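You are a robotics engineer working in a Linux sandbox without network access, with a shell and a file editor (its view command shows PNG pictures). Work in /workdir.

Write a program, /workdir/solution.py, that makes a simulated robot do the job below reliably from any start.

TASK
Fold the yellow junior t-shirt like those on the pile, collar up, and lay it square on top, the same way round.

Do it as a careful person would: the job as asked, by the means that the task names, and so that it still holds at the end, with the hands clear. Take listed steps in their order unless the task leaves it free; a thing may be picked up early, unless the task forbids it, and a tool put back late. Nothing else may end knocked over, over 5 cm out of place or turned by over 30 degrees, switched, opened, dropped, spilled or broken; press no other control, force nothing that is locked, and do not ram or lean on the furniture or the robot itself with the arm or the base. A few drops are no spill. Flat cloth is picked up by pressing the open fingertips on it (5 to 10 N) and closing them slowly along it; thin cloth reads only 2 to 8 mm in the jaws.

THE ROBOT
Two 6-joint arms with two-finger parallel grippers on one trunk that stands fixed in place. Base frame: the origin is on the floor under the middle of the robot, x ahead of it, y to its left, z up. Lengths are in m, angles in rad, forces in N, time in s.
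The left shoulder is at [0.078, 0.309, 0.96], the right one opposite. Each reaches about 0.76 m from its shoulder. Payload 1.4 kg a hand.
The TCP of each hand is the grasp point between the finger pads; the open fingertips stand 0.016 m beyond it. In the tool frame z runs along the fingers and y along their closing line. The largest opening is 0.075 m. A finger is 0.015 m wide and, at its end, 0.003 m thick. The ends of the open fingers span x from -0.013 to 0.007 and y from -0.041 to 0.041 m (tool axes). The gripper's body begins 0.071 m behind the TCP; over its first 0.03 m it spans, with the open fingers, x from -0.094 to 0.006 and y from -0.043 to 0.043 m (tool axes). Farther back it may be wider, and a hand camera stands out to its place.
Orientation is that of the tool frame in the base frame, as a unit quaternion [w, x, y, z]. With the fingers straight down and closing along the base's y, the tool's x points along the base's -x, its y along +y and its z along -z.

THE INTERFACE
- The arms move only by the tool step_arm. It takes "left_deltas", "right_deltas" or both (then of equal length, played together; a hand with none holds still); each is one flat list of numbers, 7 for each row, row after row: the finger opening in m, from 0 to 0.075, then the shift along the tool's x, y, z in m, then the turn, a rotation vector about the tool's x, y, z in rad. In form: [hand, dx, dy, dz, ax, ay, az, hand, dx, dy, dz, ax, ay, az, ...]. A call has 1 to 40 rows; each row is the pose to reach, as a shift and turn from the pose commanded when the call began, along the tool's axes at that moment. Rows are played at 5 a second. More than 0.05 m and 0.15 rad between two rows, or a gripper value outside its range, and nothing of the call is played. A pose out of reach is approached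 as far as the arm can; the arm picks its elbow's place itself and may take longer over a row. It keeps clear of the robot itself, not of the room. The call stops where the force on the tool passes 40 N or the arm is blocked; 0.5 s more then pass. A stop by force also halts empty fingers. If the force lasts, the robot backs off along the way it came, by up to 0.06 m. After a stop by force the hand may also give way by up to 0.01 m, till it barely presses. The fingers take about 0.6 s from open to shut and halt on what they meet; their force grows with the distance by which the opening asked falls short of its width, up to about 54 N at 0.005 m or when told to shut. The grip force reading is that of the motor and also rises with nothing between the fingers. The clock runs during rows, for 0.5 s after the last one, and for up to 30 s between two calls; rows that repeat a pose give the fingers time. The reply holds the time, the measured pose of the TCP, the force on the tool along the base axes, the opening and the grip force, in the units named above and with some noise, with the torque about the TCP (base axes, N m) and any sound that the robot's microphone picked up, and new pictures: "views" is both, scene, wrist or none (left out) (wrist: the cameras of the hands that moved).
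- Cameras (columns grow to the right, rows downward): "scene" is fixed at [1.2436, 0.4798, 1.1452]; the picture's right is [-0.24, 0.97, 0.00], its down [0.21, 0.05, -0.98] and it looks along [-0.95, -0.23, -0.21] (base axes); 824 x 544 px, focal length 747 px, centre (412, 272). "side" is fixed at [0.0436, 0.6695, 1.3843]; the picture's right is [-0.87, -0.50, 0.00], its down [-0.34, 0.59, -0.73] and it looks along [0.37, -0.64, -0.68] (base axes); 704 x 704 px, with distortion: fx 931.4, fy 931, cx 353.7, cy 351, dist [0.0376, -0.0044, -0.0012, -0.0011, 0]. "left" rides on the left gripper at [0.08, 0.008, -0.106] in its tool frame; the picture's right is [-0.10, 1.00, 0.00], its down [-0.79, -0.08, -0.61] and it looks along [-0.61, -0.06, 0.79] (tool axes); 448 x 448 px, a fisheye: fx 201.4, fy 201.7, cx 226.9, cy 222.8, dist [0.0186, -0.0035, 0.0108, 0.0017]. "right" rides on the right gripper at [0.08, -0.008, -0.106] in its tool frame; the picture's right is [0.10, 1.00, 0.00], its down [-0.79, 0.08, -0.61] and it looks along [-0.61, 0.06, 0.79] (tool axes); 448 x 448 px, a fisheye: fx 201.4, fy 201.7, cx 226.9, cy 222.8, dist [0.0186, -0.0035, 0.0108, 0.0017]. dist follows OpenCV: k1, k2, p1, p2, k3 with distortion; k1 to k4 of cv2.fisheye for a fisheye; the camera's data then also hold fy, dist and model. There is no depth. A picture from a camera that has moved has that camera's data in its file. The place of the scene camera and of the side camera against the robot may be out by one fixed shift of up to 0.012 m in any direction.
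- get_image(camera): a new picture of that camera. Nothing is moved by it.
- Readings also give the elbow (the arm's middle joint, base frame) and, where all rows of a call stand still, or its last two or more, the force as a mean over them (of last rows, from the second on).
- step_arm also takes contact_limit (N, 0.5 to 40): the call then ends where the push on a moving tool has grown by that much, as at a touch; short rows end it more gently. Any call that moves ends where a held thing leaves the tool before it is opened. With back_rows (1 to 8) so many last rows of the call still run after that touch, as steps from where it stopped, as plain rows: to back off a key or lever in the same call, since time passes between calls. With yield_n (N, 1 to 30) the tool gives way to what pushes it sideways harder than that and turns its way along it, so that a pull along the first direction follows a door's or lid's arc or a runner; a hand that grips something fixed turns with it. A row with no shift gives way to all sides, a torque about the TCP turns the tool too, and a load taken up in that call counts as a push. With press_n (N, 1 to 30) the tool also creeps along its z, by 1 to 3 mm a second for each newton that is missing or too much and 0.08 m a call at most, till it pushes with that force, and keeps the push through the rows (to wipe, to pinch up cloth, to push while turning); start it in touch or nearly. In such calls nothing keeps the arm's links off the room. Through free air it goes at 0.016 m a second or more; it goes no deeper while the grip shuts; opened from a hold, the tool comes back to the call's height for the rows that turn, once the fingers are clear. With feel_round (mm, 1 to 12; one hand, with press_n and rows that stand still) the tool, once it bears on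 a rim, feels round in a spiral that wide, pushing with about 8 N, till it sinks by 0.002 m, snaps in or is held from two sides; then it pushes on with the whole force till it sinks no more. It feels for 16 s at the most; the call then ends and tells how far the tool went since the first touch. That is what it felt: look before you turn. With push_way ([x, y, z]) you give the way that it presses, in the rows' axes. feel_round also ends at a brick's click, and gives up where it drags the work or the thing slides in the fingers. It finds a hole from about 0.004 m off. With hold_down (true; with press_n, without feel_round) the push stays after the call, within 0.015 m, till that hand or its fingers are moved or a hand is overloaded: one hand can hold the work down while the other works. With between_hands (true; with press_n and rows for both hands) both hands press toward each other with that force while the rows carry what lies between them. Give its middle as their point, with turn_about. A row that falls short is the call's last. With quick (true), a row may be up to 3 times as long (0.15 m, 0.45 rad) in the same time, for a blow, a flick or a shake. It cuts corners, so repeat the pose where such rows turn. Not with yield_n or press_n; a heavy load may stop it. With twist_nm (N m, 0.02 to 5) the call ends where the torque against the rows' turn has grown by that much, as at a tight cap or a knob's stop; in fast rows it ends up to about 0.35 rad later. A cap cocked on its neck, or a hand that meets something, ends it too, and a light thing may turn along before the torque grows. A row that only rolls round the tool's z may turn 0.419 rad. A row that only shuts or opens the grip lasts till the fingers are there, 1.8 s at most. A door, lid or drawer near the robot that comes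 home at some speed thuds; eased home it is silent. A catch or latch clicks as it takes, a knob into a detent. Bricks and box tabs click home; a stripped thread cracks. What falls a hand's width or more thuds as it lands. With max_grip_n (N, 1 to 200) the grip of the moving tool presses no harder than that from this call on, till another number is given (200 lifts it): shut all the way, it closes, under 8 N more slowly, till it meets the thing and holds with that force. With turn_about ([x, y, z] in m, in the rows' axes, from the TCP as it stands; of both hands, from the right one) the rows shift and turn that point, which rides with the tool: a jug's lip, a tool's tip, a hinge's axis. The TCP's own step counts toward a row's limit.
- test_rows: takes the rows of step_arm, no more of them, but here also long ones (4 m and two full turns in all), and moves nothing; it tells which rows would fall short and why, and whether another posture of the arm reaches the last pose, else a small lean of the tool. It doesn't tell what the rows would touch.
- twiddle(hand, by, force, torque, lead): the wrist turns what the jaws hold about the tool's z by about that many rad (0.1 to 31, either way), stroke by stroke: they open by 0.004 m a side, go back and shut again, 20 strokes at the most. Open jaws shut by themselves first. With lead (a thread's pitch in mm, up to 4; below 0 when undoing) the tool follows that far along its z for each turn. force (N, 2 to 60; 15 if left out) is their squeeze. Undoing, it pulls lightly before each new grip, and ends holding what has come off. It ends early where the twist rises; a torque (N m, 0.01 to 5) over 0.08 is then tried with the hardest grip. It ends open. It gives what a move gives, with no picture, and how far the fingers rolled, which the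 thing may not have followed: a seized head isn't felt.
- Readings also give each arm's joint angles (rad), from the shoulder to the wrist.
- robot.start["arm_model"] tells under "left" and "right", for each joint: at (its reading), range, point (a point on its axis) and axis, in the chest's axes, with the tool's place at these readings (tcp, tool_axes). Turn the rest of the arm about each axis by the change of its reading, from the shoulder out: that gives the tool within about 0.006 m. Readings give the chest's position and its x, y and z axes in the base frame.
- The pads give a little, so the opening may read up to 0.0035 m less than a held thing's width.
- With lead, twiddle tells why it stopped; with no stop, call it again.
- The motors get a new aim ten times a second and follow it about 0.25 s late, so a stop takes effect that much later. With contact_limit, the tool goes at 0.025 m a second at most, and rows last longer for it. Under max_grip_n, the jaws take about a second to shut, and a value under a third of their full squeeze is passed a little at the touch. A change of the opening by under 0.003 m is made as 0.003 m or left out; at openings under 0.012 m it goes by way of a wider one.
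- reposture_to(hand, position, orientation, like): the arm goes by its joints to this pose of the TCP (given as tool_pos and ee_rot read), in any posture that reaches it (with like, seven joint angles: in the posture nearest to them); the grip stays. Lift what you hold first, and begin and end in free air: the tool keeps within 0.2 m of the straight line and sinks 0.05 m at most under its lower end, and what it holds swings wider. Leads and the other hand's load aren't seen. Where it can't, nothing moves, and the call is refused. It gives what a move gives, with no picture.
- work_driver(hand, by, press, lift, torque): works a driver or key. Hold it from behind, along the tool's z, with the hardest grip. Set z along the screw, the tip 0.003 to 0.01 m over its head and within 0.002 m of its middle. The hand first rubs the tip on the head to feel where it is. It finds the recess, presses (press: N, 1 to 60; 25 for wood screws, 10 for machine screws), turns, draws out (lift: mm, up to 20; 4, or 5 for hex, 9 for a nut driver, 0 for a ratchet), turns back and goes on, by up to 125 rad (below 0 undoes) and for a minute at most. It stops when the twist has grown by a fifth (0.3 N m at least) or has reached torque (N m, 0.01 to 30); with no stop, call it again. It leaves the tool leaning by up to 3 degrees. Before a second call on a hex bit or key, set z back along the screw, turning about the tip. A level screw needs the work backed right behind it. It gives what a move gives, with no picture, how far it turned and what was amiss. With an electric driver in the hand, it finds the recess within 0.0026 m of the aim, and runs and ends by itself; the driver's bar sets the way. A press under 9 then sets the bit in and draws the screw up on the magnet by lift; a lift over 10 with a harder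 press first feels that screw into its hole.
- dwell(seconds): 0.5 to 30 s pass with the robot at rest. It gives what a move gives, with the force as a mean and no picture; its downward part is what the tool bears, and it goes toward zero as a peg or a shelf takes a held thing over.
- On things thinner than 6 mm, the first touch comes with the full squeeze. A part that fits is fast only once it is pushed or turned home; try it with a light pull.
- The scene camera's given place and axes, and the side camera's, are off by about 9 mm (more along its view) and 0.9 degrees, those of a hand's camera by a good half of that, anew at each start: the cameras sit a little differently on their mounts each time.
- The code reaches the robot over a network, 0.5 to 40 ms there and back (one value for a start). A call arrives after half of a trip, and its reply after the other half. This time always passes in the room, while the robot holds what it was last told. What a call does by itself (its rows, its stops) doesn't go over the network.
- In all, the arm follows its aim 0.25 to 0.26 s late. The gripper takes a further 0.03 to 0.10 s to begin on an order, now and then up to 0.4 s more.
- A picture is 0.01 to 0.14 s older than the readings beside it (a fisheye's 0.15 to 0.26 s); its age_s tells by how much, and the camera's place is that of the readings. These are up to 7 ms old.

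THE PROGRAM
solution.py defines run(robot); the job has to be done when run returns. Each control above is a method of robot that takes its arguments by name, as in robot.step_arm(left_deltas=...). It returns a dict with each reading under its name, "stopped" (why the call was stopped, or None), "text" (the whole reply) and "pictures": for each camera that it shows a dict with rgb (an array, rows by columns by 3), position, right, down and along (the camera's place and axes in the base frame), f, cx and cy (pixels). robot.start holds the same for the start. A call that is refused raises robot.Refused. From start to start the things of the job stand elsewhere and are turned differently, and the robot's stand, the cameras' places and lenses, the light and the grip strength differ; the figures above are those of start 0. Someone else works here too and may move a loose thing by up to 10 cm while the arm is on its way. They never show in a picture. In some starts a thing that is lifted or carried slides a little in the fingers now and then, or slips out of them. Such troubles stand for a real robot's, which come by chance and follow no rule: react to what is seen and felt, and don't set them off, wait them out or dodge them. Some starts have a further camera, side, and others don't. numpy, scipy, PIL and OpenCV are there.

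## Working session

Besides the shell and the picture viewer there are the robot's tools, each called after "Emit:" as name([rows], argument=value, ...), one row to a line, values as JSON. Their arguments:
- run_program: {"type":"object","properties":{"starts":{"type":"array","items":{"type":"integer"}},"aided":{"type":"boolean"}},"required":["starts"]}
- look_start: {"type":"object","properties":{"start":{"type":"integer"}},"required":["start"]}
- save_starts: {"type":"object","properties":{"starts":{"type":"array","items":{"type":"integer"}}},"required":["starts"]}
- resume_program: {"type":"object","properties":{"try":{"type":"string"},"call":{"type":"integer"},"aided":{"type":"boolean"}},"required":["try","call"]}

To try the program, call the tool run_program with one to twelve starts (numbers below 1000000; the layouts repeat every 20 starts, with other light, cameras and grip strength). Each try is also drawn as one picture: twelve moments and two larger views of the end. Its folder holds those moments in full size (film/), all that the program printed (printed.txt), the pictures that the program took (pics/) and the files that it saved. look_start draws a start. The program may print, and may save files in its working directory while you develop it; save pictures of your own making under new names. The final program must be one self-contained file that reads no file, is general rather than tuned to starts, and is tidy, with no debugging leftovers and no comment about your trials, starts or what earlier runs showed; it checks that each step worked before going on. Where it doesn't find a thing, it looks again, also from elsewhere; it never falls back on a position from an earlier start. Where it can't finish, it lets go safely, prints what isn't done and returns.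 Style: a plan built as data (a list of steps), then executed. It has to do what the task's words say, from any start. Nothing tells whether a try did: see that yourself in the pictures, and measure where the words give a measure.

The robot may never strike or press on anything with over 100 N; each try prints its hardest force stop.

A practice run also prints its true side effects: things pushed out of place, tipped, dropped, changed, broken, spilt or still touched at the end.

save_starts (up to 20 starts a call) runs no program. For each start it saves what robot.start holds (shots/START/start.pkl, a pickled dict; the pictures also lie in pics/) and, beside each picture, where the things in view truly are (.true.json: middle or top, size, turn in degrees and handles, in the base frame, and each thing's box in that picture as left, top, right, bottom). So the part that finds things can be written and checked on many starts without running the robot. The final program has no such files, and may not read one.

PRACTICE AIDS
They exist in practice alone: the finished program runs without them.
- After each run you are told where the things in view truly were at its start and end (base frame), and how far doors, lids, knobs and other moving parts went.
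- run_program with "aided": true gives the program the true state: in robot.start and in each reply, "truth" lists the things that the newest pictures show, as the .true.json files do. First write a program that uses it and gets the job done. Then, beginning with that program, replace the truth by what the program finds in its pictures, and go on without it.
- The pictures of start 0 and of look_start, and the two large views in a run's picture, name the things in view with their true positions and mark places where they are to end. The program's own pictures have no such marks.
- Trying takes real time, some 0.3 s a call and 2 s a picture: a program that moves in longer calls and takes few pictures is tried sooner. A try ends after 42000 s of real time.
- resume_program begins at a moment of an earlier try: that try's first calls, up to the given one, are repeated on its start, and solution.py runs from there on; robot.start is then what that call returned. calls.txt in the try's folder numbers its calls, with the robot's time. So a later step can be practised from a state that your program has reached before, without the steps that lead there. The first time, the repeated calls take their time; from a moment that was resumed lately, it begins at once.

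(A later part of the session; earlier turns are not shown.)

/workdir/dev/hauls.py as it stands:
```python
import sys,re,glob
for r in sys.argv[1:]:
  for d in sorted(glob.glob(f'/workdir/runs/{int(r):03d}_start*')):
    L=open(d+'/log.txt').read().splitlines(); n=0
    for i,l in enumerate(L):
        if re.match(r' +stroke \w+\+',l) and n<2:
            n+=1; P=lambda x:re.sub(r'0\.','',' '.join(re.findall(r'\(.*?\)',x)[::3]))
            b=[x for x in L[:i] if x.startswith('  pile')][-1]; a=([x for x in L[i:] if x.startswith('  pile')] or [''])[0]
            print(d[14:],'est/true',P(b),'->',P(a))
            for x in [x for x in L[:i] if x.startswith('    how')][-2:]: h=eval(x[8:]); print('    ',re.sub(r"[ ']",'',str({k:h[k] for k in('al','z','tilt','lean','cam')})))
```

```bash
cd /workdir; cat src/g_job.py
```

```text
# ---------------------------------------------------------------- the job

# Where the right hand looks round at first (the left mirrors it): fingertip, yaw, tilt, way of the tilt.
SURVEY = [((0.42, -0.14, 0.97), 0, 0, 0), ((0.50, -0.26, 0.98), 95, 15, 0), ((0.56, -0.24, 1.08), 15, 50, 15),
          ((0.60, -0.20, 0.95), -60, 35, 10), ((0.33, -0.20, 0.93), 50, 20, 100), ((0.42, -0.36, 0.97), -105, 0, 0),
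          ((0.42, -0.42, 0.99), -15, 20, -105)]


# How cloth is pinched (lean of the fingers, their opening) and drawn taut (step in width, pull on the hands).
Hold = namedtuple("Hold", "lean jaws stride tension")
SLEEVES, HEM, SIDES = Hold(36, 0.05, 0.05, 0.028), Hold(10, 0.035, 0.03, 0.02), Hold(10, 0.032, 0.02, 0.018)
ANY_CLOTH, FOUR_LAYERS = 0.0009, 0.005  # the least that the shut jaws read
ONE_EDGE = 0.0055  # and the most


class Job:
    log = hook = staticmethod(lambda *a: None)  # DEV

    def __init__(self, robot):
        self.motion = Motion(robot)
        self.arms = self.motion.arms
        self.lenses = {hand: Lens(robot.start["pictures"][hand], self.arms[hand].pose(self.motion.reading(hand)))
                       for hand in HANDS}
        self.calibration = Calibration(self.arms)
        self.table = self.shirt = None  # outlines
        self.middle, self.heading = None, 0.0  # where the loose shirt lies
        self.pile = self.home = None  # where the pile is, and where it belongs
        self.half_site = self.pile_site = None  # where the shirt is folded in half, and the pile waits for it
        self.way_back = None  # plans the pushes that take the pile home
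        self.top_print = None  # once the shirt is on the pile: the pile's place as seen from the shirt's
        self.failures = 0  # how often the present step has failed

    # ---- looking

    def photograph(self, joints, hands=None):
        """Go to these joints and take a picture with each of the hands."""
        self.motion.jaws.update(dict.fromkeys(joints, Lens.JAWS))
        self.motion.glide(joints, hold=2, views="wrist")
        readings = {hand: self.motion.reading(hand) for hand in HANDS}
        views = [View(hand, self.lenses[hand], self.motion.reply["pictures"][hand]["rgb"], readings, self.arms)
                 for hand in hands or joints]
        self.calibration.place(views)
        for view in views:
            self.calibration.add(view)
        return views

    def look(self, points, spots):
        """Look at points from above a spot for each hand; a hand with none keeps out of the way."""
        options = {hand: self.lenses[hand].vantages(arm, points, spots[hand]) if hand in spots
                   else (arm.parked[None], np.zeros(1)) for hand, arm in self.arms.items()}
        return self.photograph(self.motion.pick(options)[0], spots)

    def nearer_hand(self, point):
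        return min(HANDS, key=lambda hand: length(point - self.arms[hand].base))

    def tie(self, sights, z):
        for part in (1, 2):
            self.calibration.tie([sight.view for sight in sights], [sight[part] for sight in sights], z)
        self.calibration.fit()

    def look_everywhere(self):
        views = []
        for tip, yaw, tilt, toward in SURVEY:
            poses = {hand: Pose(np.array(tip) * [1, side, 1] + 0.03 * self.failures * UP,
                                downward(rad(side * yaw + 10 * self.failures), rad(tilt), rad(side * toward)))
                     for hand, side in zip(HANDS, (-1, 1))}
            views += self.photograph(self.motion.choose(poses)[0])
        self.calibration.fit()
        return views

    def survey(self):
        """Look all round: find the arms' errors, the pile, the table and the loose shirt."""
        views = self.look_everywhere()
        sights = agreeing(prints(views, PRINT_LEVEL, (0.4, 0), 1.0), PRINT_LEVEL)
        if not sights:
            raise Setback("the pile is not in sight")
        self.tie(sights, PRINT_LEVEL)
        self.pile = place_of(sights, PRINT_LEVEL)
        self.table = find_table(views, self.pile.middle)
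        self.middle = Shape(views, Plot(self.pile.middle, 0.7, 0.004), self.table, self.pile).middle
        self.find_pile(both=True)
        self.choose_sites()

    def choose_sites(self):
        self.way_back = Pusher(self.arms, self.table, self.pile, Pusher.LADEN)
        way_out = Pusher(self.arms, self.table, self.pile, Pusher.BARE, outward=True)
        self.half_site, self.pile_site = folding_sites(self.motion, self.table, [way_out, self.way_back])

    def look_round(self, reach):
        """Look at the loose shirt from four sides."""
        points = at(self.middle, TABLE) + np.vstack([reach * unit(np.arange(8) * np.pi / 4), np.zeros(3)])
        self.calibration.forget_shirts()
        views = []
        for way in rad([45, 135]):
            views += self.look(points, {"left": self.middle + 0.14 * unit(way), "right": self.middle - 0.14 * unit(way)})
        self.calibration.fit()
        return views

    def find_shirt(self, reach, z=None):
        """Find the loose shirt's outline; if its print shows on the level z, give the place that it tells."""
        views = self.look_round(reach)
        sights = agreeing(prints(views, z, self.middle, 0.18), z) if z else []
        sights = [sight for sight in sights if length(at(sight.view.ground(sight.flag, z), 0) - self.pile.middle) > 0.12]
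        if sights:
            self.tie(sights, z)
        try:
            self.shirt = Shape(views, Plot(self.middle, 0.4, 0.002), self.table, self.pile)
        except Setback:
            self.middle = Shape(self.look_everywhere(), Plot(self.middle, 0.8, 0.004), self.table, self.pile).middle
            raise
        self.middle = self.shirt.middle
        return self.shirt.squared(place_of(sights, z)) if sights else None

    # ---- the shirt

    def take(self, spots, jaws, least=ANY_CLOTH, most=np.inf):
        """Pinch the cloth at a spot for each hand; gives the poses taken."""
        spots, cost = self.motion.levelled(spots, Outline(pile_points(self.pile)))
        self.log('   take cost %.2f' % cost)
        if cost > 6:
            raise Setback("the hands cannot reach the shirt")
        self.motion.pinch(spots, jaws)
        self.log('   took', [self.motion.opening(hand) for hand in HANDS])
        if min(self.motion.opening(hand) for hand in spots) < least:
            raise Setback("a hand got too little cloth")
        if max(self.motion.opening(hand) for hand in spots) > most:
            raise Setback("a hand got too much cloth")
        return spots

    def carry(self, path, **options):
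        """Move the cloth that the hands hold."""
        try:
            self.motion.carry(path, **options)
        except Setback as setback:
            raise Crumpled(setback) from setback
        if min(self.motion.opening(hand) for hand in path[0]) < ANY_CLOTH:
            raise Crumpled("the cloth slipped out of a hand")

    def hang_and_lay(self, left, right, hold, laying, site):
        """Pinch the cloth at two spots, lift it, draw it taut by feel, and lay it down."""
        width = length(left - right)
        spots = abreast(at((left + right) / 2, TABLE), bearing(left - right) - np.pi / 2, width, rad(hold.lean))
        spots = self.take(spots, hold.jaws, most=ONE_EDGE + 0.001 * self.failures)
        path = [{hand: Pose(tip + height * UP, frame) for hand, (tip, frame) in spots.items()} for height in (0.02, 0.14)]
        while width < 0.56:
            self.carry(path + waypoints(laying._replace(width=width), site)[:1])
            excess = self.motion.tension() - hold.tension
            self.log('   width %.3f tension %.3f' % (width, excess + hold.tension))
            if excess > -0.008:
                width -= np.clip(excess / 0.6, -0.02, 0.04)
                break
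            path, width = [], width + hold.stride
        self.hook('hang')
        self.carry(waypoints(laying._replace(width=width), site))
        self.motion.let_go(HANDS)
        self.laid(laying, site)

    def laid(self, laying, site):
        self.middle, self.heading = site.middle + np.mean(laying.extent) * unit(site.heading), site.heading

    def open_site(self):
        return spreading_site(self.motion, self.table, [self.pile], BY_SLEEVES, -0.02, 0.02)

    def open_out(self):
        """Hang the shirt up by its sleeves, and lay it down with the hem toward the robot."""
        seen = self.find_shirt(0.12 if self.shirt is None else 0.2, TABLE + 0.008 if self.shirt else None)
        self.hook('heap')
        inset, cuff = (0.011, 0.005, 0.017, 0.023)[self.failures], self.shirt.cuff()
        if seen and self.shirt.area > 0.05:
            spots = [self.shirt.outermost(seen.heading + way) - 2 * inset * unit(seen.heading + way) for way in (1.4, -1.4)]
        else:
            corner, along, inward = cuff or (self.shirt.farthest(self.middle), 0, 0)
            far = self.shirt.farthest(corner)
            way = (corner - far) / length(corner - far)
            spots = corner + (0.03 * along + 0.017 * inward if cuff else -inset * way), far + inset * way
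        self.hang_and_lay(*sorted(spots, key=lambda spot: -spot[1]), SLEEVES, BY_SLEEVES, self.open_site())

    def spread(self):
        """Hang the shirt up by its hem, and lay it out flat with the collar away from the robot."""
        site = spreading_site(self.motion, self.table, [self.pile, self.pile_site], BY_HEM, 0.08, 0.19)
        self.find_shirt(0.18)
        self.hook('hem')
        left, right = self.shirt.end(self.heading)
        if length(left - right) < 0.2:
            raise Crumpled("the hem does not lie open")
        across = (left - right) / length(left - right)
        inward, inset = np.cross(across, UP), 0.02 + 0.006 * self.failures
        self.hang_and_lay(left + inset * (inward - across), right + inset * (inward + across), HEM, BY_HEM, site)

    def find_print(self, reach, z):
        seen = self.find_shirt(reach, z)
        self.hook('print')
        if not seen:
            raise Crumpled("the print does not show")
        return seen

    def fold_in_half(self):
        """Lift the shirt by the line across its middle, and lay it down with the collar half on top."""
        middle, heading = seen = self.find_print(0.2, TABLE + 0.005)
        line = crosswise(Place(middle - 0.124 * unit(heading), heading))
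        edges = np.array(self.shirt.span(line, 0.02))
        self.log('   flat', seen, edges, self.shirt.covers(seen, -0.26, 0.055, 0.135), self.shirt.area)
        if self.shirt.covers(seen, -0.26, 0.055, 0.135) < 0.98 - 0.02 * self.failures or np.ptp(edges) > 0.37:
            raise Crumpled("the shirt does not lie flat")
        self.hang_and_lay(*(line.middle + edge * unit(line.heading) for edge in edges + [0.022, -0.022]),
                          SIDES, IN_HALF, clear_of(self.pile, IN_HALF, self.half_site))

    def fold_onto_pile(self):
        """Lift the shirt by one fold line, so that this side falls behind, and lay it on the pile over the other."""
        self.find_pile(both=True)
        seen = self.find_print(0.17, TABLE + 0.015)
        back, front = self.shirt.span(seen, 0.08)
        self.log('   half', seen, back, front, self.shirt.span(seen, 0.2), self.shirt.covers(seen, back + 0.012, 0.05, 0.135))
        if not 0.195 < np.ptp(self.shirt.span(seen, 0.2)) < 0.26 or self.shirt.covers(seen, back + 0.012, 0.05, 0.135) < 0.96:
            raise Crumpled("the shirt is not folded in half")
        edge = self.shirt.span(Place(seen.middle + FOLD_LINE * unit(seen.heading + np.pi / 2), seen.heading), 0.02)[0]
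        grip = edge + 0.091 - 0.005 * self.failures
        self.log('   edge %.3f' % edge)
        held = Place(seen.middle + grip * unit(seen.heading), seen.heading)
        goal = Place(self.pile.middle + (grip - (front + back) / 2 + 0.014) * unit(self.pile.heading), self.pile.heading)
        path = waypoints(ON_PILE, crosswise(goal))
        self.take(side_grip(held), 0.074, FOUR_LAYERS - 0.0004 * self.failures)
        self.carry(waypoints(BY_SIDE, crosswise(held)) + path[:1])
        self.hook('hang')
        self.carry(path[1:], speed=0.11, exact=True)
        self.motion.let_go(HANDS, 0.025)
        self.middle, self.top_print = self.pile.middle, (np.zeros(3), 0.0)

    def inspect(self):
        """Look how the folded shirt lies on the pile; gives the spots where it stands up."""
        z, views = PILE_TOP + 0.025, self.look_round(0.15)
        sights = agreeing(prints(views, z, self.middle, 0.1), z)
        self.hook('laid')
        if not sights:
            raise Setback("the print does not show")
        seen = place_of(sights, z)
        self.top_print = (self.pile.middle - seen.middle) @ turn(2, seen.heading), wrap(self.pile.heading - seen.heading)
        self.log('   top print', self.top_print)
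        return bulges(views, self.pile)

    def pat_down(self):
        """Pat the folded shirt till it lies even."""
        for _ in range(2):
            spots = self.inspect()
            self.log('   bulges', [np.round((spot - self.pile.middle) @ turn(2, self.pile.heading) * 1000)[:2] for spot in spots])
            if not spots:
                return
            for spot in spots[:5]:
                self.motion.pat(at(spot, PILE_TOP + 0.004), Outline(pile_points(self.pile)))
        self.inspect()

    def free_hands(self):
        """Lay down what the hands still hold, let go and rise."""
        shut = [hand for hand in HANDS if self.motion.jaws[hand] == 0]
        holding = [hand for hand in shut if self.motion.opening(hand) >= ANY_CLOTH]
        if any(self.motion.height(hand) > TABLE + 0.11 for hand in holding):
            site, width = self.open_site(), length(self.motion.pose("left").tip - self.motion.pose("right").tip)
            self.motion.rise(HANDS)
            self.motion.carry(waypoints(BY_SLEEVES._replace(width=width), site))
            self.laid(BY_SLEEVES, site)
        if shut:
            self.motion.let_go(shut)
        self.motion.rise(HANDS)

    # ---- the pile

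    def find_pile(self, both=False):
        """Look where the pile has got to, from further sides if need be."""
        z = PRINT_LEVEL if self.top_print is None else PILE_TOP + 0.02
        middle, hand = self.pile.middle, self.nearer_hand(self.pile.middle)
        points = rectangle(self.pile, -0.09, 0.04, 0.07) + z * UP
        self.calibration.forget_shirts()
        for aside in ([0, 0, 0], [0.1, -0.08, 0], [-0.1, -0.08, 0], [0, 0.12, 0]):
            views = self.look(points, {hand: middle + aside})
            if both:
                views += self.look(points, {other(hand): middle + aside})
            sights = agreeing(prints(views, z, middle, 0.18), z)
            if sights:
                if len(sights) > 1 and self.top_print is None:
                    self.tie(sights, z)
                seen = place_of(sights, z)
                offset, swing = self.top_print or (np.zeros(3), 0)
                self.pile = Place(seen.middle + turn(2, seen.heading) @ offset, seen.heading + swing)
                return
        raise Setback("the pile is not in sight")

    def push_pile(self, pusher):
        """Push the pile, stroke by stroke, till no stroke takes it nearer to its goal."""
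        if self.failures:
            self.find_pile()
        for _ in range(18):
            best = pusher.next_stroke(self.pile)
            if not best:
                break
            stroke, paths = best
            pusher.failed.append(contact(self.pile, stroke)[0])
            self.motion.push(paths)
            pusher.failed.pop()
            self.pile = pushed(self.pile, stroke)
            self.log('   stroke', '+'.join(paths), stroke, self.pile)
            self.find_pile()
            self.hook('pushed')
        away, askew = misplacement(self.pile, pusher.goal)
        if away > 0.045 or askew > rad(25):
            raise Setback("the pile is not where it should be")

    def fetch_pile(self):
        """Slide the pile to where both hands can lay the shirt on it."""
        if self.home is None:
            before = self.pile
            self.find_pile()
            self.home = self.pile
            if misplacement(before, self.home)[0] > 0.015:
                self.choose_sites()
        self.find_shirt(0.2)
        self.push_pile(Pusher(self.arms, self.table, self.pile_site, Pusher.BARE, Outline(flat(self.shirt.rim[::25]))))

    def return_pile(self):
        if self.home:
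            self.push_pile(self.way_back)
```

```bash
cd /workdir; cd dev; python3 hauls.py 90; python3 hauls.py 85 86 | head -40; cat ../src/b_arm.py
```

```text
090_start24 est/true (723 -103 77) (735 -108 76) -> (752 -108 59) (757 -097 56)
     {al:[2,42,50,51,49,47],z:[0,0,7,2,1,1],tilt:8,lean:-20,cam:-137}
     {al:[0,61,65,64,64,61],z:[-1,1,1,3,2,3],tilt:14,lean:31,cam:177}
090_start4 est/true (723 -102 79) (734 -107 77) -> (751 -105 69) (756 -100 63)
     {al:[1,26,38,39,37,35],z:[3,0,1,0,1,1],tilt:8,lean:-20,cam:-138}
     {al:[0,44,51,49,45,43],z:[-1,0,1,2,1,2],tilt:13,lean:31,cam:177}
090_start44 est/true (721 -102 78) (735 -108 77) -> (714 -084 60) (721 -091 62)
     {al:[2,13,15,35,35,35],z:[-1,1,2,3,1,0],tilt:8,lean:-40,cam:90}
     {al:[0,20,19,47,44,41],z:[-1,-1,0,2,1,1],tilt:28,lean:33,cam:167}
090_start46 est/true (692 016 32) (701 006 30) -> (580 -039 38) (685 002 27)
     {al:[-1,7,5,12,13,16],z:[-1,1,3,2,-2,-2],tilt:8,lean:-40,cam:90}
     {al:[0,4,2,3,4,7],z:[-1,7,3,0,-1,0],tilt:14,lean:10,cam:107}
090_start64 est/true (722 -102 78) (735 -107 77) -> (750 -079 58) (758 -083 60)
     {al:[0,50,53,52,48,47],z:[-1,5,5,0,2,-1],tilt:8,lean:-40,cam:90}
     {al:[1,70,69,65,62,58],z:[-2,6,1,1,1,0],tilt:28,lean:33,cam:167}
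090_start66 est/true (692 011 32) (701 006 30) -> (575 -041 37) (662 -005 28)
     {al:[0,12,11,14,19,26],z:[-3,0,4,2,-2,-1],tilt:8,lean:-40,cam:89}
     {al:[1,6,4,4,7,10],z:[-1,10,-1,-1,-1,-1],tilt:14,lean:21,cam:100}
085_start24 est/true (709 -034 71) (717 -047 67) -> (627 -012 54) (618 -012 56)
085_start26 est/true (695 015 32) (701 006 30) -> (570 -046 40) (575 -062 31)
085_start4 est/true (707 -026 70) (709 -052 61) -> (630 007 56) (619 -013 51)
085_start46 est/true (693 014 32) (701 006 30) -> (563 -041 41) (563 -060 31)
085_start6 est/true (693 016 32) (701 006 30) -> (587 -042 50) (602 -045 26)
086_start24 est/true (710 -036 71) (718 -045 68) -> (641 -016 55) (635 -011 60)
     {al:[1,-8,-2,0,2,3],z:[0,3,5,5,6,6],tilt:8,lean:-8,cam:-180}
     {al:[0,-4,7,8,8,7],z:[-1,1,3,2,3,5],tilt:8,lean:20,cam:-180}
086_start26 est/true (695 014 32) (701 006 30) -> (571 -046 39) (580 -063 29)
     {al:[-2,-9,0,0,0,-3],z:[-4,3,2,2,1,3],tilt:8,lean:-16,cam:-180}
     {al:[0,-8,-6,-5,-4,0],z:[1,0,4,4,5,6],tilt:8,lean:8,cam:-89}
086_start4 est/true (706 -042 68) (714 -049 65) -> (708 -029 52) (713 -036 58)
     {al:[0,-4,26,32,30,27],z:[0,2,6,3,1,0],tilt:8,lean:-8,cam:89}
     {al:[0,-1,44,48,44,42],z:[-3,-1,0,-2,-1,0],tilt:8,lean:20,cam:-180}
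086_start4 est/true (724 013 65) (738 000 72) -> 
     {al:[-1,-1,31,28,27,27],z:[-2,1,8,5,1,2],tilt:8,lean:-12,cam:88}
     {al:[0,3,35,40,39,34],z:[-2,1,0,0,1,1],tilt:8,lean:20,cam:-180}
086_start6 est/true (692 017 32) (701 006 30) -> (577 -043 38) (584 -060 29)
     {al:[-1,-9,2,3,0,-3],z:[-1,3,2,1,3,3],tilt:8,lean:-16,cam:180}
     {al:[-1,-6,-2,-3,-1,2],z:[1,1,4,5,5,5],tilt:8,lean:8,cam:-89}
# ---------------------------------------------------------------- the arms

class Arm:
    """Kinematics of one arm. Joints: heading, shoulder, elbow, wrist pitch, wrist yaw, roll."""

    UPPER, FORE, BEND, WRIST, SHOULDER = 0.264, 0.2522, 0.24, 0.0739, 0.02
    TIP = np.array([-0.003, 0.0, 0.016])  # fingertip from the TCP, tool axes
    HAND = np.array([0.0437, 0.0, 0.1665]) + TIP  # fingertip from the wrist
    LOW = np.array([-2.5, -1.5, 0.0, -1.536, -1.536, -2.059])
    HIGH = np.array([2.5, 2.059, 3.054, 1.536, 1.536, 2.059])
    STIFFNESS = np.array([46.0, 70.0, 65.0, 20.0, 10.0, 4.0])
    # How far friction keeps each joint behind its aim, at least and for the weight it bears; how far it sags.
    FRICTION, FRICTION_BY_WEIGHT, SAG = np.array([[4.8, 2, 9, 8.5, 8, 8], [0, 9.5, 0, 0, 0, 0], [0, 2, 2, 1, 0, 0]]) / 1000
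    # Outermost points of the hand from the fingertip: camera, rail ends, motor.
    CORNERS = np.array([[0.086, 0, -0.138], [-0.037, 0.065, -0.116], [-0.037, -0.065, -0.116],
                        [-0.087, 0, -0.116]])
    # The arm as balls: link, centre in the link's axes, radius.
    BALLS = np.array([
        (0, 0, 0, .12, .04), (0, 0, 0, .2, .046), (0, 0, 0, .273, .062),
        (1, -.035, 0, .06, .062), (1, -.032, 0, .121, .04), (1, 0, 0, .186, .036),
        (2, 0, 0, .013, .048), (2, 0, 0, .083, .036), (2, -.069, 0, .076, .034),
        (3, -.047, 0, -.14, .034), (3, -.05, .03, -.095, .028), (3, -.05, -.03, -.095, .028),
        (3, -.085, 0, -.095, .02), (3, .085, 0, -.13, .018), (3, -.02, 0, -.05, .022),
        (3, 0, 0, -.01, .01)])
    # Errors found by calibration: joint zeros, sag under weight, camera turn, camera shift, base shift.
    USUAL = np.r_[np.zeros(6), rad([0, 0.25, -1.3, 0.6, 0.5, 0]), np.zeros(9)]
    SPREAD = np.r_[[0.04] * 6, rad([0.01, 0.1, 0.4, 0.3, 0.5, 0.3]), [0.007] * 3, [0.004] * 3, [0.01] * 3]

    def __init__(self, hand):
        self.nominal_base = np.array([0.06, 0.3 if hand == "left" else -0.3, 0.96])
        self.errors = self.USUAL.copy()
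        self.parked = self.solve(self.base * [1, 1.4, 1] + [0.3, 0, 0], downward(0))[0]

    @property
    def base(self):
        return self.nominal_base + self.errors[18:]

    def links(self, q):
        """Origin and frame of upper arm, forearm, wrist and hand (the last at the fingertip)."""
        heading = turn(2, q[..., 0])
        upper = heading @ turn(1, q[..., 1])
        fore = upper @ turn(1, q[..., 2] - self.BEND)
        wrist = upper @ turn(1, q[..., 2] + q[..., 3])
        tool = wrist @ turn(0, -q[..., 4]) @ turn(2, q[..., 5])
        shoulder = self.base + self.SHOULDER * heading[..., 0]
        elbow = shoulder + self.UPPER * upper[..., 2]
        hinge = elbow + self.FORE * fore[..., 2]
        tip = hinge + self.WRIST * wrist[..., 2] + tool @ self.HAND
        return [Pose(shoulder, upper), Pose(elbow, fore), Pose(hinge, wrist), Pose(tip, tool)]

    def pose(self, q):
        return self.links(q)[3]

    def solve(self, tip, frame):
        """Joints for a pose, and the arm's length that is left to spare."""
        wrist = tip - frame @ self.HAND - self.base
        heading = np.arctan2(wrist[..., 1], wrist[..., 0])
        local = turn(2, -heading) @ frame
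        pitch = np.arctan2(local[..., 0, 2], local[..., 2, 2]) % (2 * np.pi)
        local = turn(1, -pitch) @ local
        yaw = np.arcsin(np.clip(local[..., 1, 2], -1, 1))
        roll = np.arctan2(-local[..., 0, 1], local[..., 0, 0])
        out = np.hypot(wrist[..., 0], wrist[..., 1]) - self.SHOULDER - self.WRIST * np.sin(pitch)
        up = wrist[..., 2] - self.WRIST * np.cos(pitch)
        span = np.hypot(out, up)
        bend = np.arccos(np.clip((span ** 2 - self.UPPER ** 2 - self.FORE ** 2)
                                 / (2 * self.UPPER * self.FORE), -1, 1))
        shoulder = np.arctan2(out, up) - np.arctan2(self.FORE * np.sin(bend),
                                                    self.UPPER + self.FORE * np.cos(bend))
        elbow = bend + self.BEND
        q = np.stack([heading, shoulder, elbow, pitch - shoulder - elbow, yaw, roll], -1)
        return q, self.UPPER + self.FORE - span

    def freedom(self, q, spare, tip, frame):
        """How far a posture is from joint limits, full stretch and the robot's own beam."""
        read = q - self.errors[:6]
        limits = np.minimum(read - self.LOW, self.HIGH - read).min(-1)
        points = tip[..., None, :] + np.vstack([self.CORNERS, np.zeros(3)]) @ np.swapaxes(frame, -1, -2)
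        beam = np.maximum(points[..., 0] - 0.185, abs(points[..., 1]) - 0.53).min(-1)
        wrist = (tip - frame @ self.HAND - [0.205, np.inf, 0.89]).max(-1)
        return np.minimum(limits, 8 * np.minimum(spare, np.minimum(beam, wrist)))

    def postures(self, tip, frame):
        """Joints, frames and freedom for poses, the roll being given up where it runs out."""
        roll = self.solve(tip, frame)[0][..., 5] - self.errors[5]
        frame = frame @ turn(2, np.clip(roll, -1.93, 1.93) - roll)
        q, spare = self.solve(tip, frame)
        return q, frame, self.freedom(q, spare, np.broadcast_to(tip, q.shape[:-1] + (3,)), frame)

    def balls(self, q):
        """The balls' centres where the robot itself takes them to be."""
        links = self.links(q - self.errors[:6])
        return np.stack([links[int(b[0])].tip + links[int(b[0])].frame @ b[1:4] for b in self.BALLS], -2) - self.errors[18:]

    def axes(self, q):
        """A point on each joint's axis, and its direction."""
        upper, fore, wrist, hand = self.links(q)
        centre = wrist.tip + self.WRIST * wrist.frame[..., 2]
        across = upper.frame[..., 1]
        return (np.stack([self.base + 0 * centre, upper.tip, fore.tip, wrist.tip, centre, centre], -2),
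                np.stack([UP + 0 * centre, across, across, across, -wrist.frame[..., 0],
                          hand.frame[..., 2]], -2))

    def torques(self, q, point, force):
        points, directions = self.axes(q)
        return (np.cross(point[..., None, :] - points, force) * directions).sum(-1)

    def weight(self, q):
        """The torque of the arm's weight in each joint, as a share of its usual size."""
        points = self.axes(q)[0]
        hand = points[..., 4, :] + self.pose(q).frame @ [0.005, 0, 0.05]
        masses = [(points[..., 1:3, :].mean(-2), 1.4, 2), (points[..., 2:4, :].mean(-2), 1.0, 3),
                  (points[..., 4, :], 0.8, 4), (hand, 0.7, 6)]
        total = sum(self.torques(q, centre, -9.8 * mass * UP) * (np.arange(6) < borne_by)
                    for centre, mass, borne_by in masses)
        return total / [1, 8, 5, 1, 0.5, 0.5]

    def misreading(self, q):
        """True joint angles less those that the motors read."""
        return self.errors[:6] + self.errors[6:12] * self.weight(q)

    def as_read(self, q):
        return q - self.misreading(q - self.misreading(q))

    def pressing(self, q, force):
        """The aim under which the soft arm stays at q and pushes with that force."""
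        return q + self.torques(q, self.pose(q).tip, force[..., None, :]) / self.STIFFNESS

    def trailing(self, path):
        """By how much the joints stay short of their aim along a path, from its second posture on."""
        senses = np.tanh(np.diff(path, axis=0) / (0.3 * length(np.diff(self.pose(path).tip, axis=0))[:, None] + 1e-6))
        return np.vstack([np.zeros(6), (self.FRICTION + self.FRICTION_BY_WEIGHT * self.weight(path[1:])) * senses - self.SAG])


def gap(left, right):
    """Clearance between two arms given as balls."""
    radii = Arm.BALLS[:, 4]
    distance = np.linalg.norm(left[..., :, None, :] - right[..., None, :, :], axis=-1)
    return (distance - radii[:, None] - radii).min((-1, -2))


class Motion:
    """Moves the arms. Poses are true ones; what the motors are told is corrected for their errors."""

    LEANS = rad(np.array([(out, side) for out in np.arange(-40, 105, 4) for side in np.arange(-32, 33, 8)]))
    GAP = 0.028
    log = staticmethod(lambda *a: None)  # DEV
    trace = []  # DEV
    CLEAR = 0.003

    def __init__(self, robot):
        self.robot = robot
        self.reply = robot.start
        self.arms = {hand: Arm(hand) for hand in HANDS}
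        self.aim = {hand: self.reading(hand) for hand in HANDS}
        self.jaws = {hand: min(0.075, self.opening(hand)) for hand in HANDS}

    def reading(self, hand):
        w, x, y, z = self.reply[hand + "_ee_rot"]
        frame = Rotation.from_quat([x, y, z, w]).as_matrix()
        arm = self.arms[hand]
        return arm.solve(self.reply[hand + "_tool_pos"] + frame @ Arm.TIP + arm.errors[18:], frame)[0]

    def opening(self, hand):
        return self.reply[hand + "_opening"]

    def aimed(self, hand):
        return self.aim[hand] + self.arms[hand].misreading(self.aim[hand])

    def reached(self, hand):
        q = self.reading(hand)
        return q + self.arms[hand].misreading(q)

    def pose(self, hand):
        return self.arms[hand].pose(self.aimed(hand))

    def tip(self, hand):
        return self.arms[hand].pose(self.reached(hand)).tip

    def lag(self, hand):
        return self.tip(hand) - self.pose(hand).tip

    def height(self, hand):
        return self.tip(hand)[2]

    def play(self, rows, jaws=None, views="none", tries=3, **options):
        """Send rows of joint angles; jaws is one opening, or one for each row."""
        count = len(next(iter(rows.values())))
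        deltas, ends = {}, {}
        for hand, q in rows.items():
            arm = self.arms[hand]
            aims = arm.as_read(np.asarray(q)[:40])
            openings = np.broadcast_to(self.jaws[hand] if jaws is None else jaws, count)[:40]
            start, poses = arm.pose(self.aim[hand]), arm.pose(aims)
            shift = (poses.tip - start.tip - (poses.frame - start.frame) @ Arm.TIP) @ start.frame
            deltas[hand + "_deltas"] = np.column_stack([openings, shift, rotvec(start.frame, poses.frame)]).ravel().tolist()
            ends[hand] = aims[-1], float(openings[-1])
        self.reply = self.robot.step_arm(views=views if count <= 40 else "none", **deltas, **options)
        stopped, short = self.reply["stopped"], re.search(r"out of reach.*?row (\d+)", self.reply["text"])
        for hand, (aim, opening) in ends.items():
            self.aim[hand], self.jaws[hand] = aim, opening
            if stopped or short:
                self.aim_anew(hand, settle=not stopped)
        if stopped or (short and not tries):
            raise Setback(f"a move ended early ({stopped or 'out of reach'})")
        if short or count > 40:
            first, lead = (min(int(short[1]), count - 1), 3) if short else (40, 1)
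            rest = {hand: [*np.linspace(self.aimed(hand), q[first], lead + 1)[1:], *q[first + 1:]] for hand, q in rows.items()}
            if np.ndim(jaws):
                jaws = [jaws[first]] * lead + list(jaws[first + 1:])
            self.play(rest, jaws, views, tries - bool(short), **options)

    def aim_anew(self, hand, settle):
        """Take up the aim from where the hand is; after a pose out of reach the robot has to be told so."""
        self.aim[hand] = self.reading(hand)
        if settle:
            try:
                position, orientation, like = (np.asarray(self.reply[f"{hand}_{name}"]).tolist()
                                               for name in ("tool_pos", "ee_rot", "joint angles"))
                self.reply = self.robot.reposture_to(hand=hand, position=position, orientation=orientation, like=like)
            except self.robot.Refused:
                pass

    def follow(self, paths, speed, hold=0, **options):
        """Play closely spaced joint paths at a steady pace."""
        pace = 1e-6
        for hand, q in paths.items():
            tip, frame = self.arms[hand].pose(q)
            shifts = np.linalg.norm(np.diff(tip - frame @ Arm.TIP, axis=0), axis=1)
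            turns = np.linalg.norm(rotvec(frame[:-1], frame[1:]), axis=1)
            pace = np.maximum(pace, np.maximum(shifts / (speed / 5), turns / 0.13))
        clock = np.r_[0, np.cumsum(pace)]
        count = int(np.ceil(clock[-1]))
        times = np.arange(1, count + hold + 1) / count * clock[-1]
        self.play({hand: np.column_stack([np.interp(times, clock, joint) for joint in q.T])
                   for hand, q in paths.items()}, **options)

    def options(self, hand, pose, level, before=None):
        """Postures that lean away from a pose, with the cost of each."""
        arm = self.arms[hand]
        heading = bearing(pose.tip - arm.base)
        leans = self.LEANS @ [unit(heading - np.pi / 2), unit(heading)]
        q, frame, freedom = arm.postures(pose.tip, spin(leans) @ pose.frame)
        lowest = pose.tip[2] + (frame[:, 2] @ Arm.CORNERS.T).min(-1)
        fault = 40 * np.maximum(0, 0.1 - freedom) + 150 * np.maximum(0, TABLE + 0.025 - lowest)
        cost = self.LEANS ** 2 @ [1, 1.5] + level * frame[:, 2, 1] ** 2 + fault
        if before is not None:
            cost = cost + 0.3 * ((q - before) ** 2).sum(-1)
        return q, cost

    def pick(self, options):
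        """The cheapest of the hands' postures that keep the arms apart, and their cost."""
        best = []
        for hand in HANDS:
            q, cost = options.get(hand, (self.aimed(hand)[None], np.zeros(1)))
            order = np.argsort(cost)[:60]
            best.append((q[order], cost[order]))
        for count in (1, 12, 60):
            left, right = (self.arms[hand].balls(q[:count]) for hand, (q, _) in zip(HANDS, best))
            tight = np.maximum(0, self.GAP - gap(left[:, None], right[None]))
            if not tight.all():
                break
        total = best[0][1][:count, None] + best[1][1][None, :count] + 150 * tight
        picks = np.unravel_index(total.argmin(), total.shape)
        return {hand: q[i] for hand, (q, _), i in zip(HANDS, best, picks) if hand in options}, total.min()

    def choose(self, poses, level=0.0, before=None):
        """Joints as near to the poses as reach and room allow, and their cost."""
        return self.pick({hand: self.options(hand, pose, level, before and before[hand])
                          for hand, pose in poses.items()})

    def carry(self, waypoints, speed=0.15, exact=False, **options):
        """Move the fingertips along straight lines through waypoints, each a pose for each hand."""
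        last = {hand: self.pose(hand) for hand in waypoints[0]}
        chosen = [{hand: self.aimed(hand) for hand in last}]
        for goal in waypoints:
            shifts = {hand: goal[hand].tip - last[hand].tip for hand in last}
            turns = {hand: rotvec(last[hand].frame, goal[hand].frame) for hand in last}
            count = int(max(length(shifts[hand]) / 0.03 + length(turns[hand]) / 0.25 for hand in last)) + 1
            for share in np.arange(1, count + 1) / count:
                poses = {hand: Pose(tip + share * shifts[hand], frame @ spin(share * turns[hand]))
                         for hand, (tip, frame) in last.items()}
                chosen.append(self.choose(poses, before=chosen[-1])[0])
            last = goal
        paths = {hand: np.array([q[hand] for q in chosen]) for hand in last}
        self.follow({hand: q + exact * self.arms[hand].trailing(q) for hand, q in paths.items()}, speed, **options)

    def sweep(self, paths, speed, steer=0.0):
        """Move fingertips exactly from pose to pose, making up for friction, for the forces they exert,
        and for that share of their drift along each axis."""
        last = {hand: (self.reached(hand), np.zeros(3)) for hand in paths}
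        drifts = {hand: np.zeros(3) for hand in paths}
        for stops in zip(*(zip(*poses, forces) for poses, forces in paths.values())):
            rows = {}
            for hand, (tip, frame, force) in zip(paths, stops):
                arm, (start, before) = self.arms[hand], last[hand]
                end = arm.solve(tip - drifts[hand], frame)[0]
                q = arm.solve(np.linspace(arm.pose(start).tip, tip - drifts[hand], 9), arm.pose(np.linspace(start, end, 9)).frame)[0]
                aims = arm.pressing(q, np.linspace(before, force, 9)) + arm.trailing(q)
                rows[hand], last[hand] = np.vstack([self.aimed(hand), aims[1:]]), (end, force)
            self.follow(rows, speed)
            for hand, (tip, _, _) in zip(paths, stops):
                drifts[hand] = np.clip(drifts[hand] + steer * (self.tip(hand) - tip), -0.012, 0.012)
                self.trace.append((hand, self.tip(hand), tip))  # DEV

    def sink(self, hand):
        """Lower a hand in small steps till it stands on the table; gives the height read there."""
        for step in range(7):
            before, (tip, frame) = self.height(hand), self.pose(hand)
            self.play({hand: [self.arms[hand].solve(tip - 0.006 * UP, frame)[0]]})
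            self.log('    sink %.4f' % (before - self.height(hand)))  # DEV
            if step and before - self.height(hand) < 0.003 and before < TABLE + 0.02:
                break
        return self.height(hand)

    def push(self, paths):
        """Feel for the table with each hand, then go through its poses and forces, just clear of the table."""
        self.jaws.update(dict.fromkeys(paths, 0.002))
        self.hover({hand: select(poses, 0) for hand, (poses, _) in paths.items()}, park=True)
        raised = {}
        for hand, (poses, forces) in paths.items():
            tip, frame = select(poses, [0, 0])
            self.sweep({hand: (Pose(tip + np.outer([0.05, 0.013], UP), frame), np.zeros((2, 3)))}, 0.08)
            level = self.sink(hand) - tip[0, 2]
            self.log('    level %.4f' % level)  # DEV
            raised[hand] = Pose(poses.tip + (self.CLEAR + (level if -0.008 < level < 0.016 else 0)) * UP, poses.frame), forces
        self.trace.clear()  # DEV
        self.sweep(raised, 0.06, 0.7 * (UP if len(paths) > 1 else 1))
        self.report(raised)  # DEV
        self.rise(paths)

    def shift(self, shifts, speed=0.15, **options):
        """Move hands by a vector each, without turning them."""
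        poses = {hand: self.pose(hand) for hand in shifts}
        self.carry([{hand: Pose(tip + shifts[hand], frame) for hand, (tip, frame) in poses.items()}],
                   speed, **options)

    def glide(self, joints, **options):
        """Go through free air by the joints, on a route that keeps the arms apart and off the work."""
        start = {hand: self.aimed(hand) for hand in HANDS}
        goal = {**start, **joints}
        parked = {hand: arm.parked for hand, arm in self.arms.items()}
        detours = [[], [{**start, "left": goal["left"]}], [{**start, "right": goal["right"]}],
                   [{**start, "left": parked["left"]}, {**goal, "left": parked["left"]}],
                   [{**start, "right": parked["right"]}, {**goal, "right": parked["right"]}], [parked]]
        routes = []
        for detour in detours:
            stops = [start, *detour, goal]
            paths = {hand: np.vstack([np.linspace(a[hand], b[hand], 30) for a, b in zip(stops, stops[1:])])
                     for hand in HANDS}
            routes.append((self.hazard(paths), len(routes), paths))
            if routes[-1][0] < 0.002:
                break
        paths = min(routes)[2]
        self.follow({hand: q for hand, q in paths.items() if hand in joints or np.ptp(q, axis=0).any()},
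                    0.22, **options)

    def hazard(self, paths):
        """By how much a route comes too near the other arm, the robot's beam or the work."""
        def worse(values, enough):
            return max(0, min(enough, values[0], values[-1]) - values.min())

        total = worse(gap(*(self.arms[hand].balls(paths[hand]) for hand in HANDS)), self.GAP)
        for hand, q in paths.items():
            tip, frame = self.arms[hand].pose(q)
            total += worse(tip[:, 2], TRAVEL - 0.03) + worse(self.arms[hand].freedom(q, 1, tip, frame), 0.05)
        return total

    def hover(self, spots, park=False):
        """Go to above these poses; the other hand may be sent out of the way."""
        options = {hand: (arm.parked[None], np.zeros(1)) for hand, arm in self.arms.items() if park}
        for hand, (tip, frame) in spots.items():
            options[hand] = self.options(hand, Pose(at(tip, max(TRAVEL - 0.01, tip[2] + 0.05)), frame), 0)
        self.glide(self.pick(options)[0])

    def rise(self, hands):
        self.shift({hand: max(0.02, TRAVEL - self.pose(hand).tip[2]) * UP for hand in hands}, 0.12)

    def touch(self, spots):
        """Lower the fingertips till they meet what lies at these poses; gives how they trailed in the air."""
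        self.carry([{hand: Pose(tip + 0.03 * UP, frame) for hand, (tip, frame) in spots.items()}], 0.12, hold=1)
        lags = {hand: self.lag(hand) for hand in spots}
        free = dict(spots)
        for height in np.arange(0.002, -0.035, -0.008):
            self.follow({hand: np.array([self.aimed(hand), self.arms[hand].solve(tip - lags[hand] + height * UP, frame)[0]])
                         for hand, (tip, frame) in free.items()}, 0.06)
            free = {hand: spot for hand, spot in free.items() if (self.lag(hand) - lags[hand])[2] < 0.004}
            if not free:
                return lags
        raise Setback("the fingertips met nothing")

    def levelled(self, spots, pile):
        """Poses near these, clear of the pile, in which both fingertips of each hand are on one level, and their cost."""
        options, twists = {}, rad([0, -20, 20, -40, 40])
        for hand, (tip, frame) in spots.items():
            q, costs = zip(*(self.options(hand, Pose(tip, turn(2, twist) @ frame), 12) for twist in twists))
            q, costs = np.concatenate(q), (costs + 1.5 * twists[:, None] ** 2).ravel()
            frames = self.arms[hand].pose(q).frame
            overhang = frames[..., 2] @ frame[:, 0]  # the fingers' wide backs would catch cloth
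            corners = tip + Arm.CORNERS @ frames.transpose(0, 2, 1)
            bump = np.minimum(pile.depth(corners) + 0.04, PILE_TOP + 0.035 - corners[..., 2]).max(1)
            options[hand] = q, costs + 5 * np.maximum(0, overhang - 0.35) + 150 * np.maximum(0, bump)
        joints, cost = self.pick(options)
        return {hand: self.arms[hand].pose(q) for hand, q in joints.items()}, cost

    def pinch(self, spots, jaws, force=8.0):
        """Press the open fingertips on the cloth at these poses and close them along it."""
        self.jaws.update(dict.fromkeys(spots, jaws))
        self.hover(spots)
        lags = self.touch(spots)
        rows = {}
        for hand, (tip, frame) in spots.items():
            arm = self.arms[hand]
            tip = at(tip, min(self.height(hand), tip[2] + 0.008)) - lags[hand] * [1, 1, 0.5]
            aim = arm.pressing(arm.solve(tip, frame)[0], -force * UP)
            rows[hand] = [(self.aimed(hand) + aim) / 2] + [aim - [0, 0.0005 * row, 0, 0, 0, 0] for row in range(7)]
        self.play(rows, [jaws] * 2 + [0] * 6, max_grip_n=40)

    def pat(self, point, pile):
        """Press lightly on a point on the pile, with the hand that reaches it best."""
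        spots, _ = min((self.levelled({hand: Pose(point, downward(bearing(point - arm.base)))}, pile)
                        for hand, arm in self.arms.items()), key=lambda choice: choice[1])
        self.jaws.update(dict.fromkeys(spots, 0.03))
        self.hover(spots, park=True)
        self.carry([spots], 0.06, hold=5)
        self.log('    pat', [(h, self.height(h) - PILE_TOP) for h in spots])  # DEV
        self.rise(spots)

    def tension(self):
        """By how much the cloth between the hands holds them back."""
        across = self.pose("left").tip - self.pose("right").tip
        return (self.lag("right") - self.lag("left")) @ across / length(across)

    def let_go(self, hands, jaws=0.03):
        """Open the fingers, draw them back out of the cloth and rise."""
        self.play({hand: [self.aimed(hand)] * 3 for hand in hands}, jaws)
        self.shift({hand: -0.05 * self.pose(hand).frame[:, 2] for hand in hands}, 0.1)
        self.rise(hands)
```

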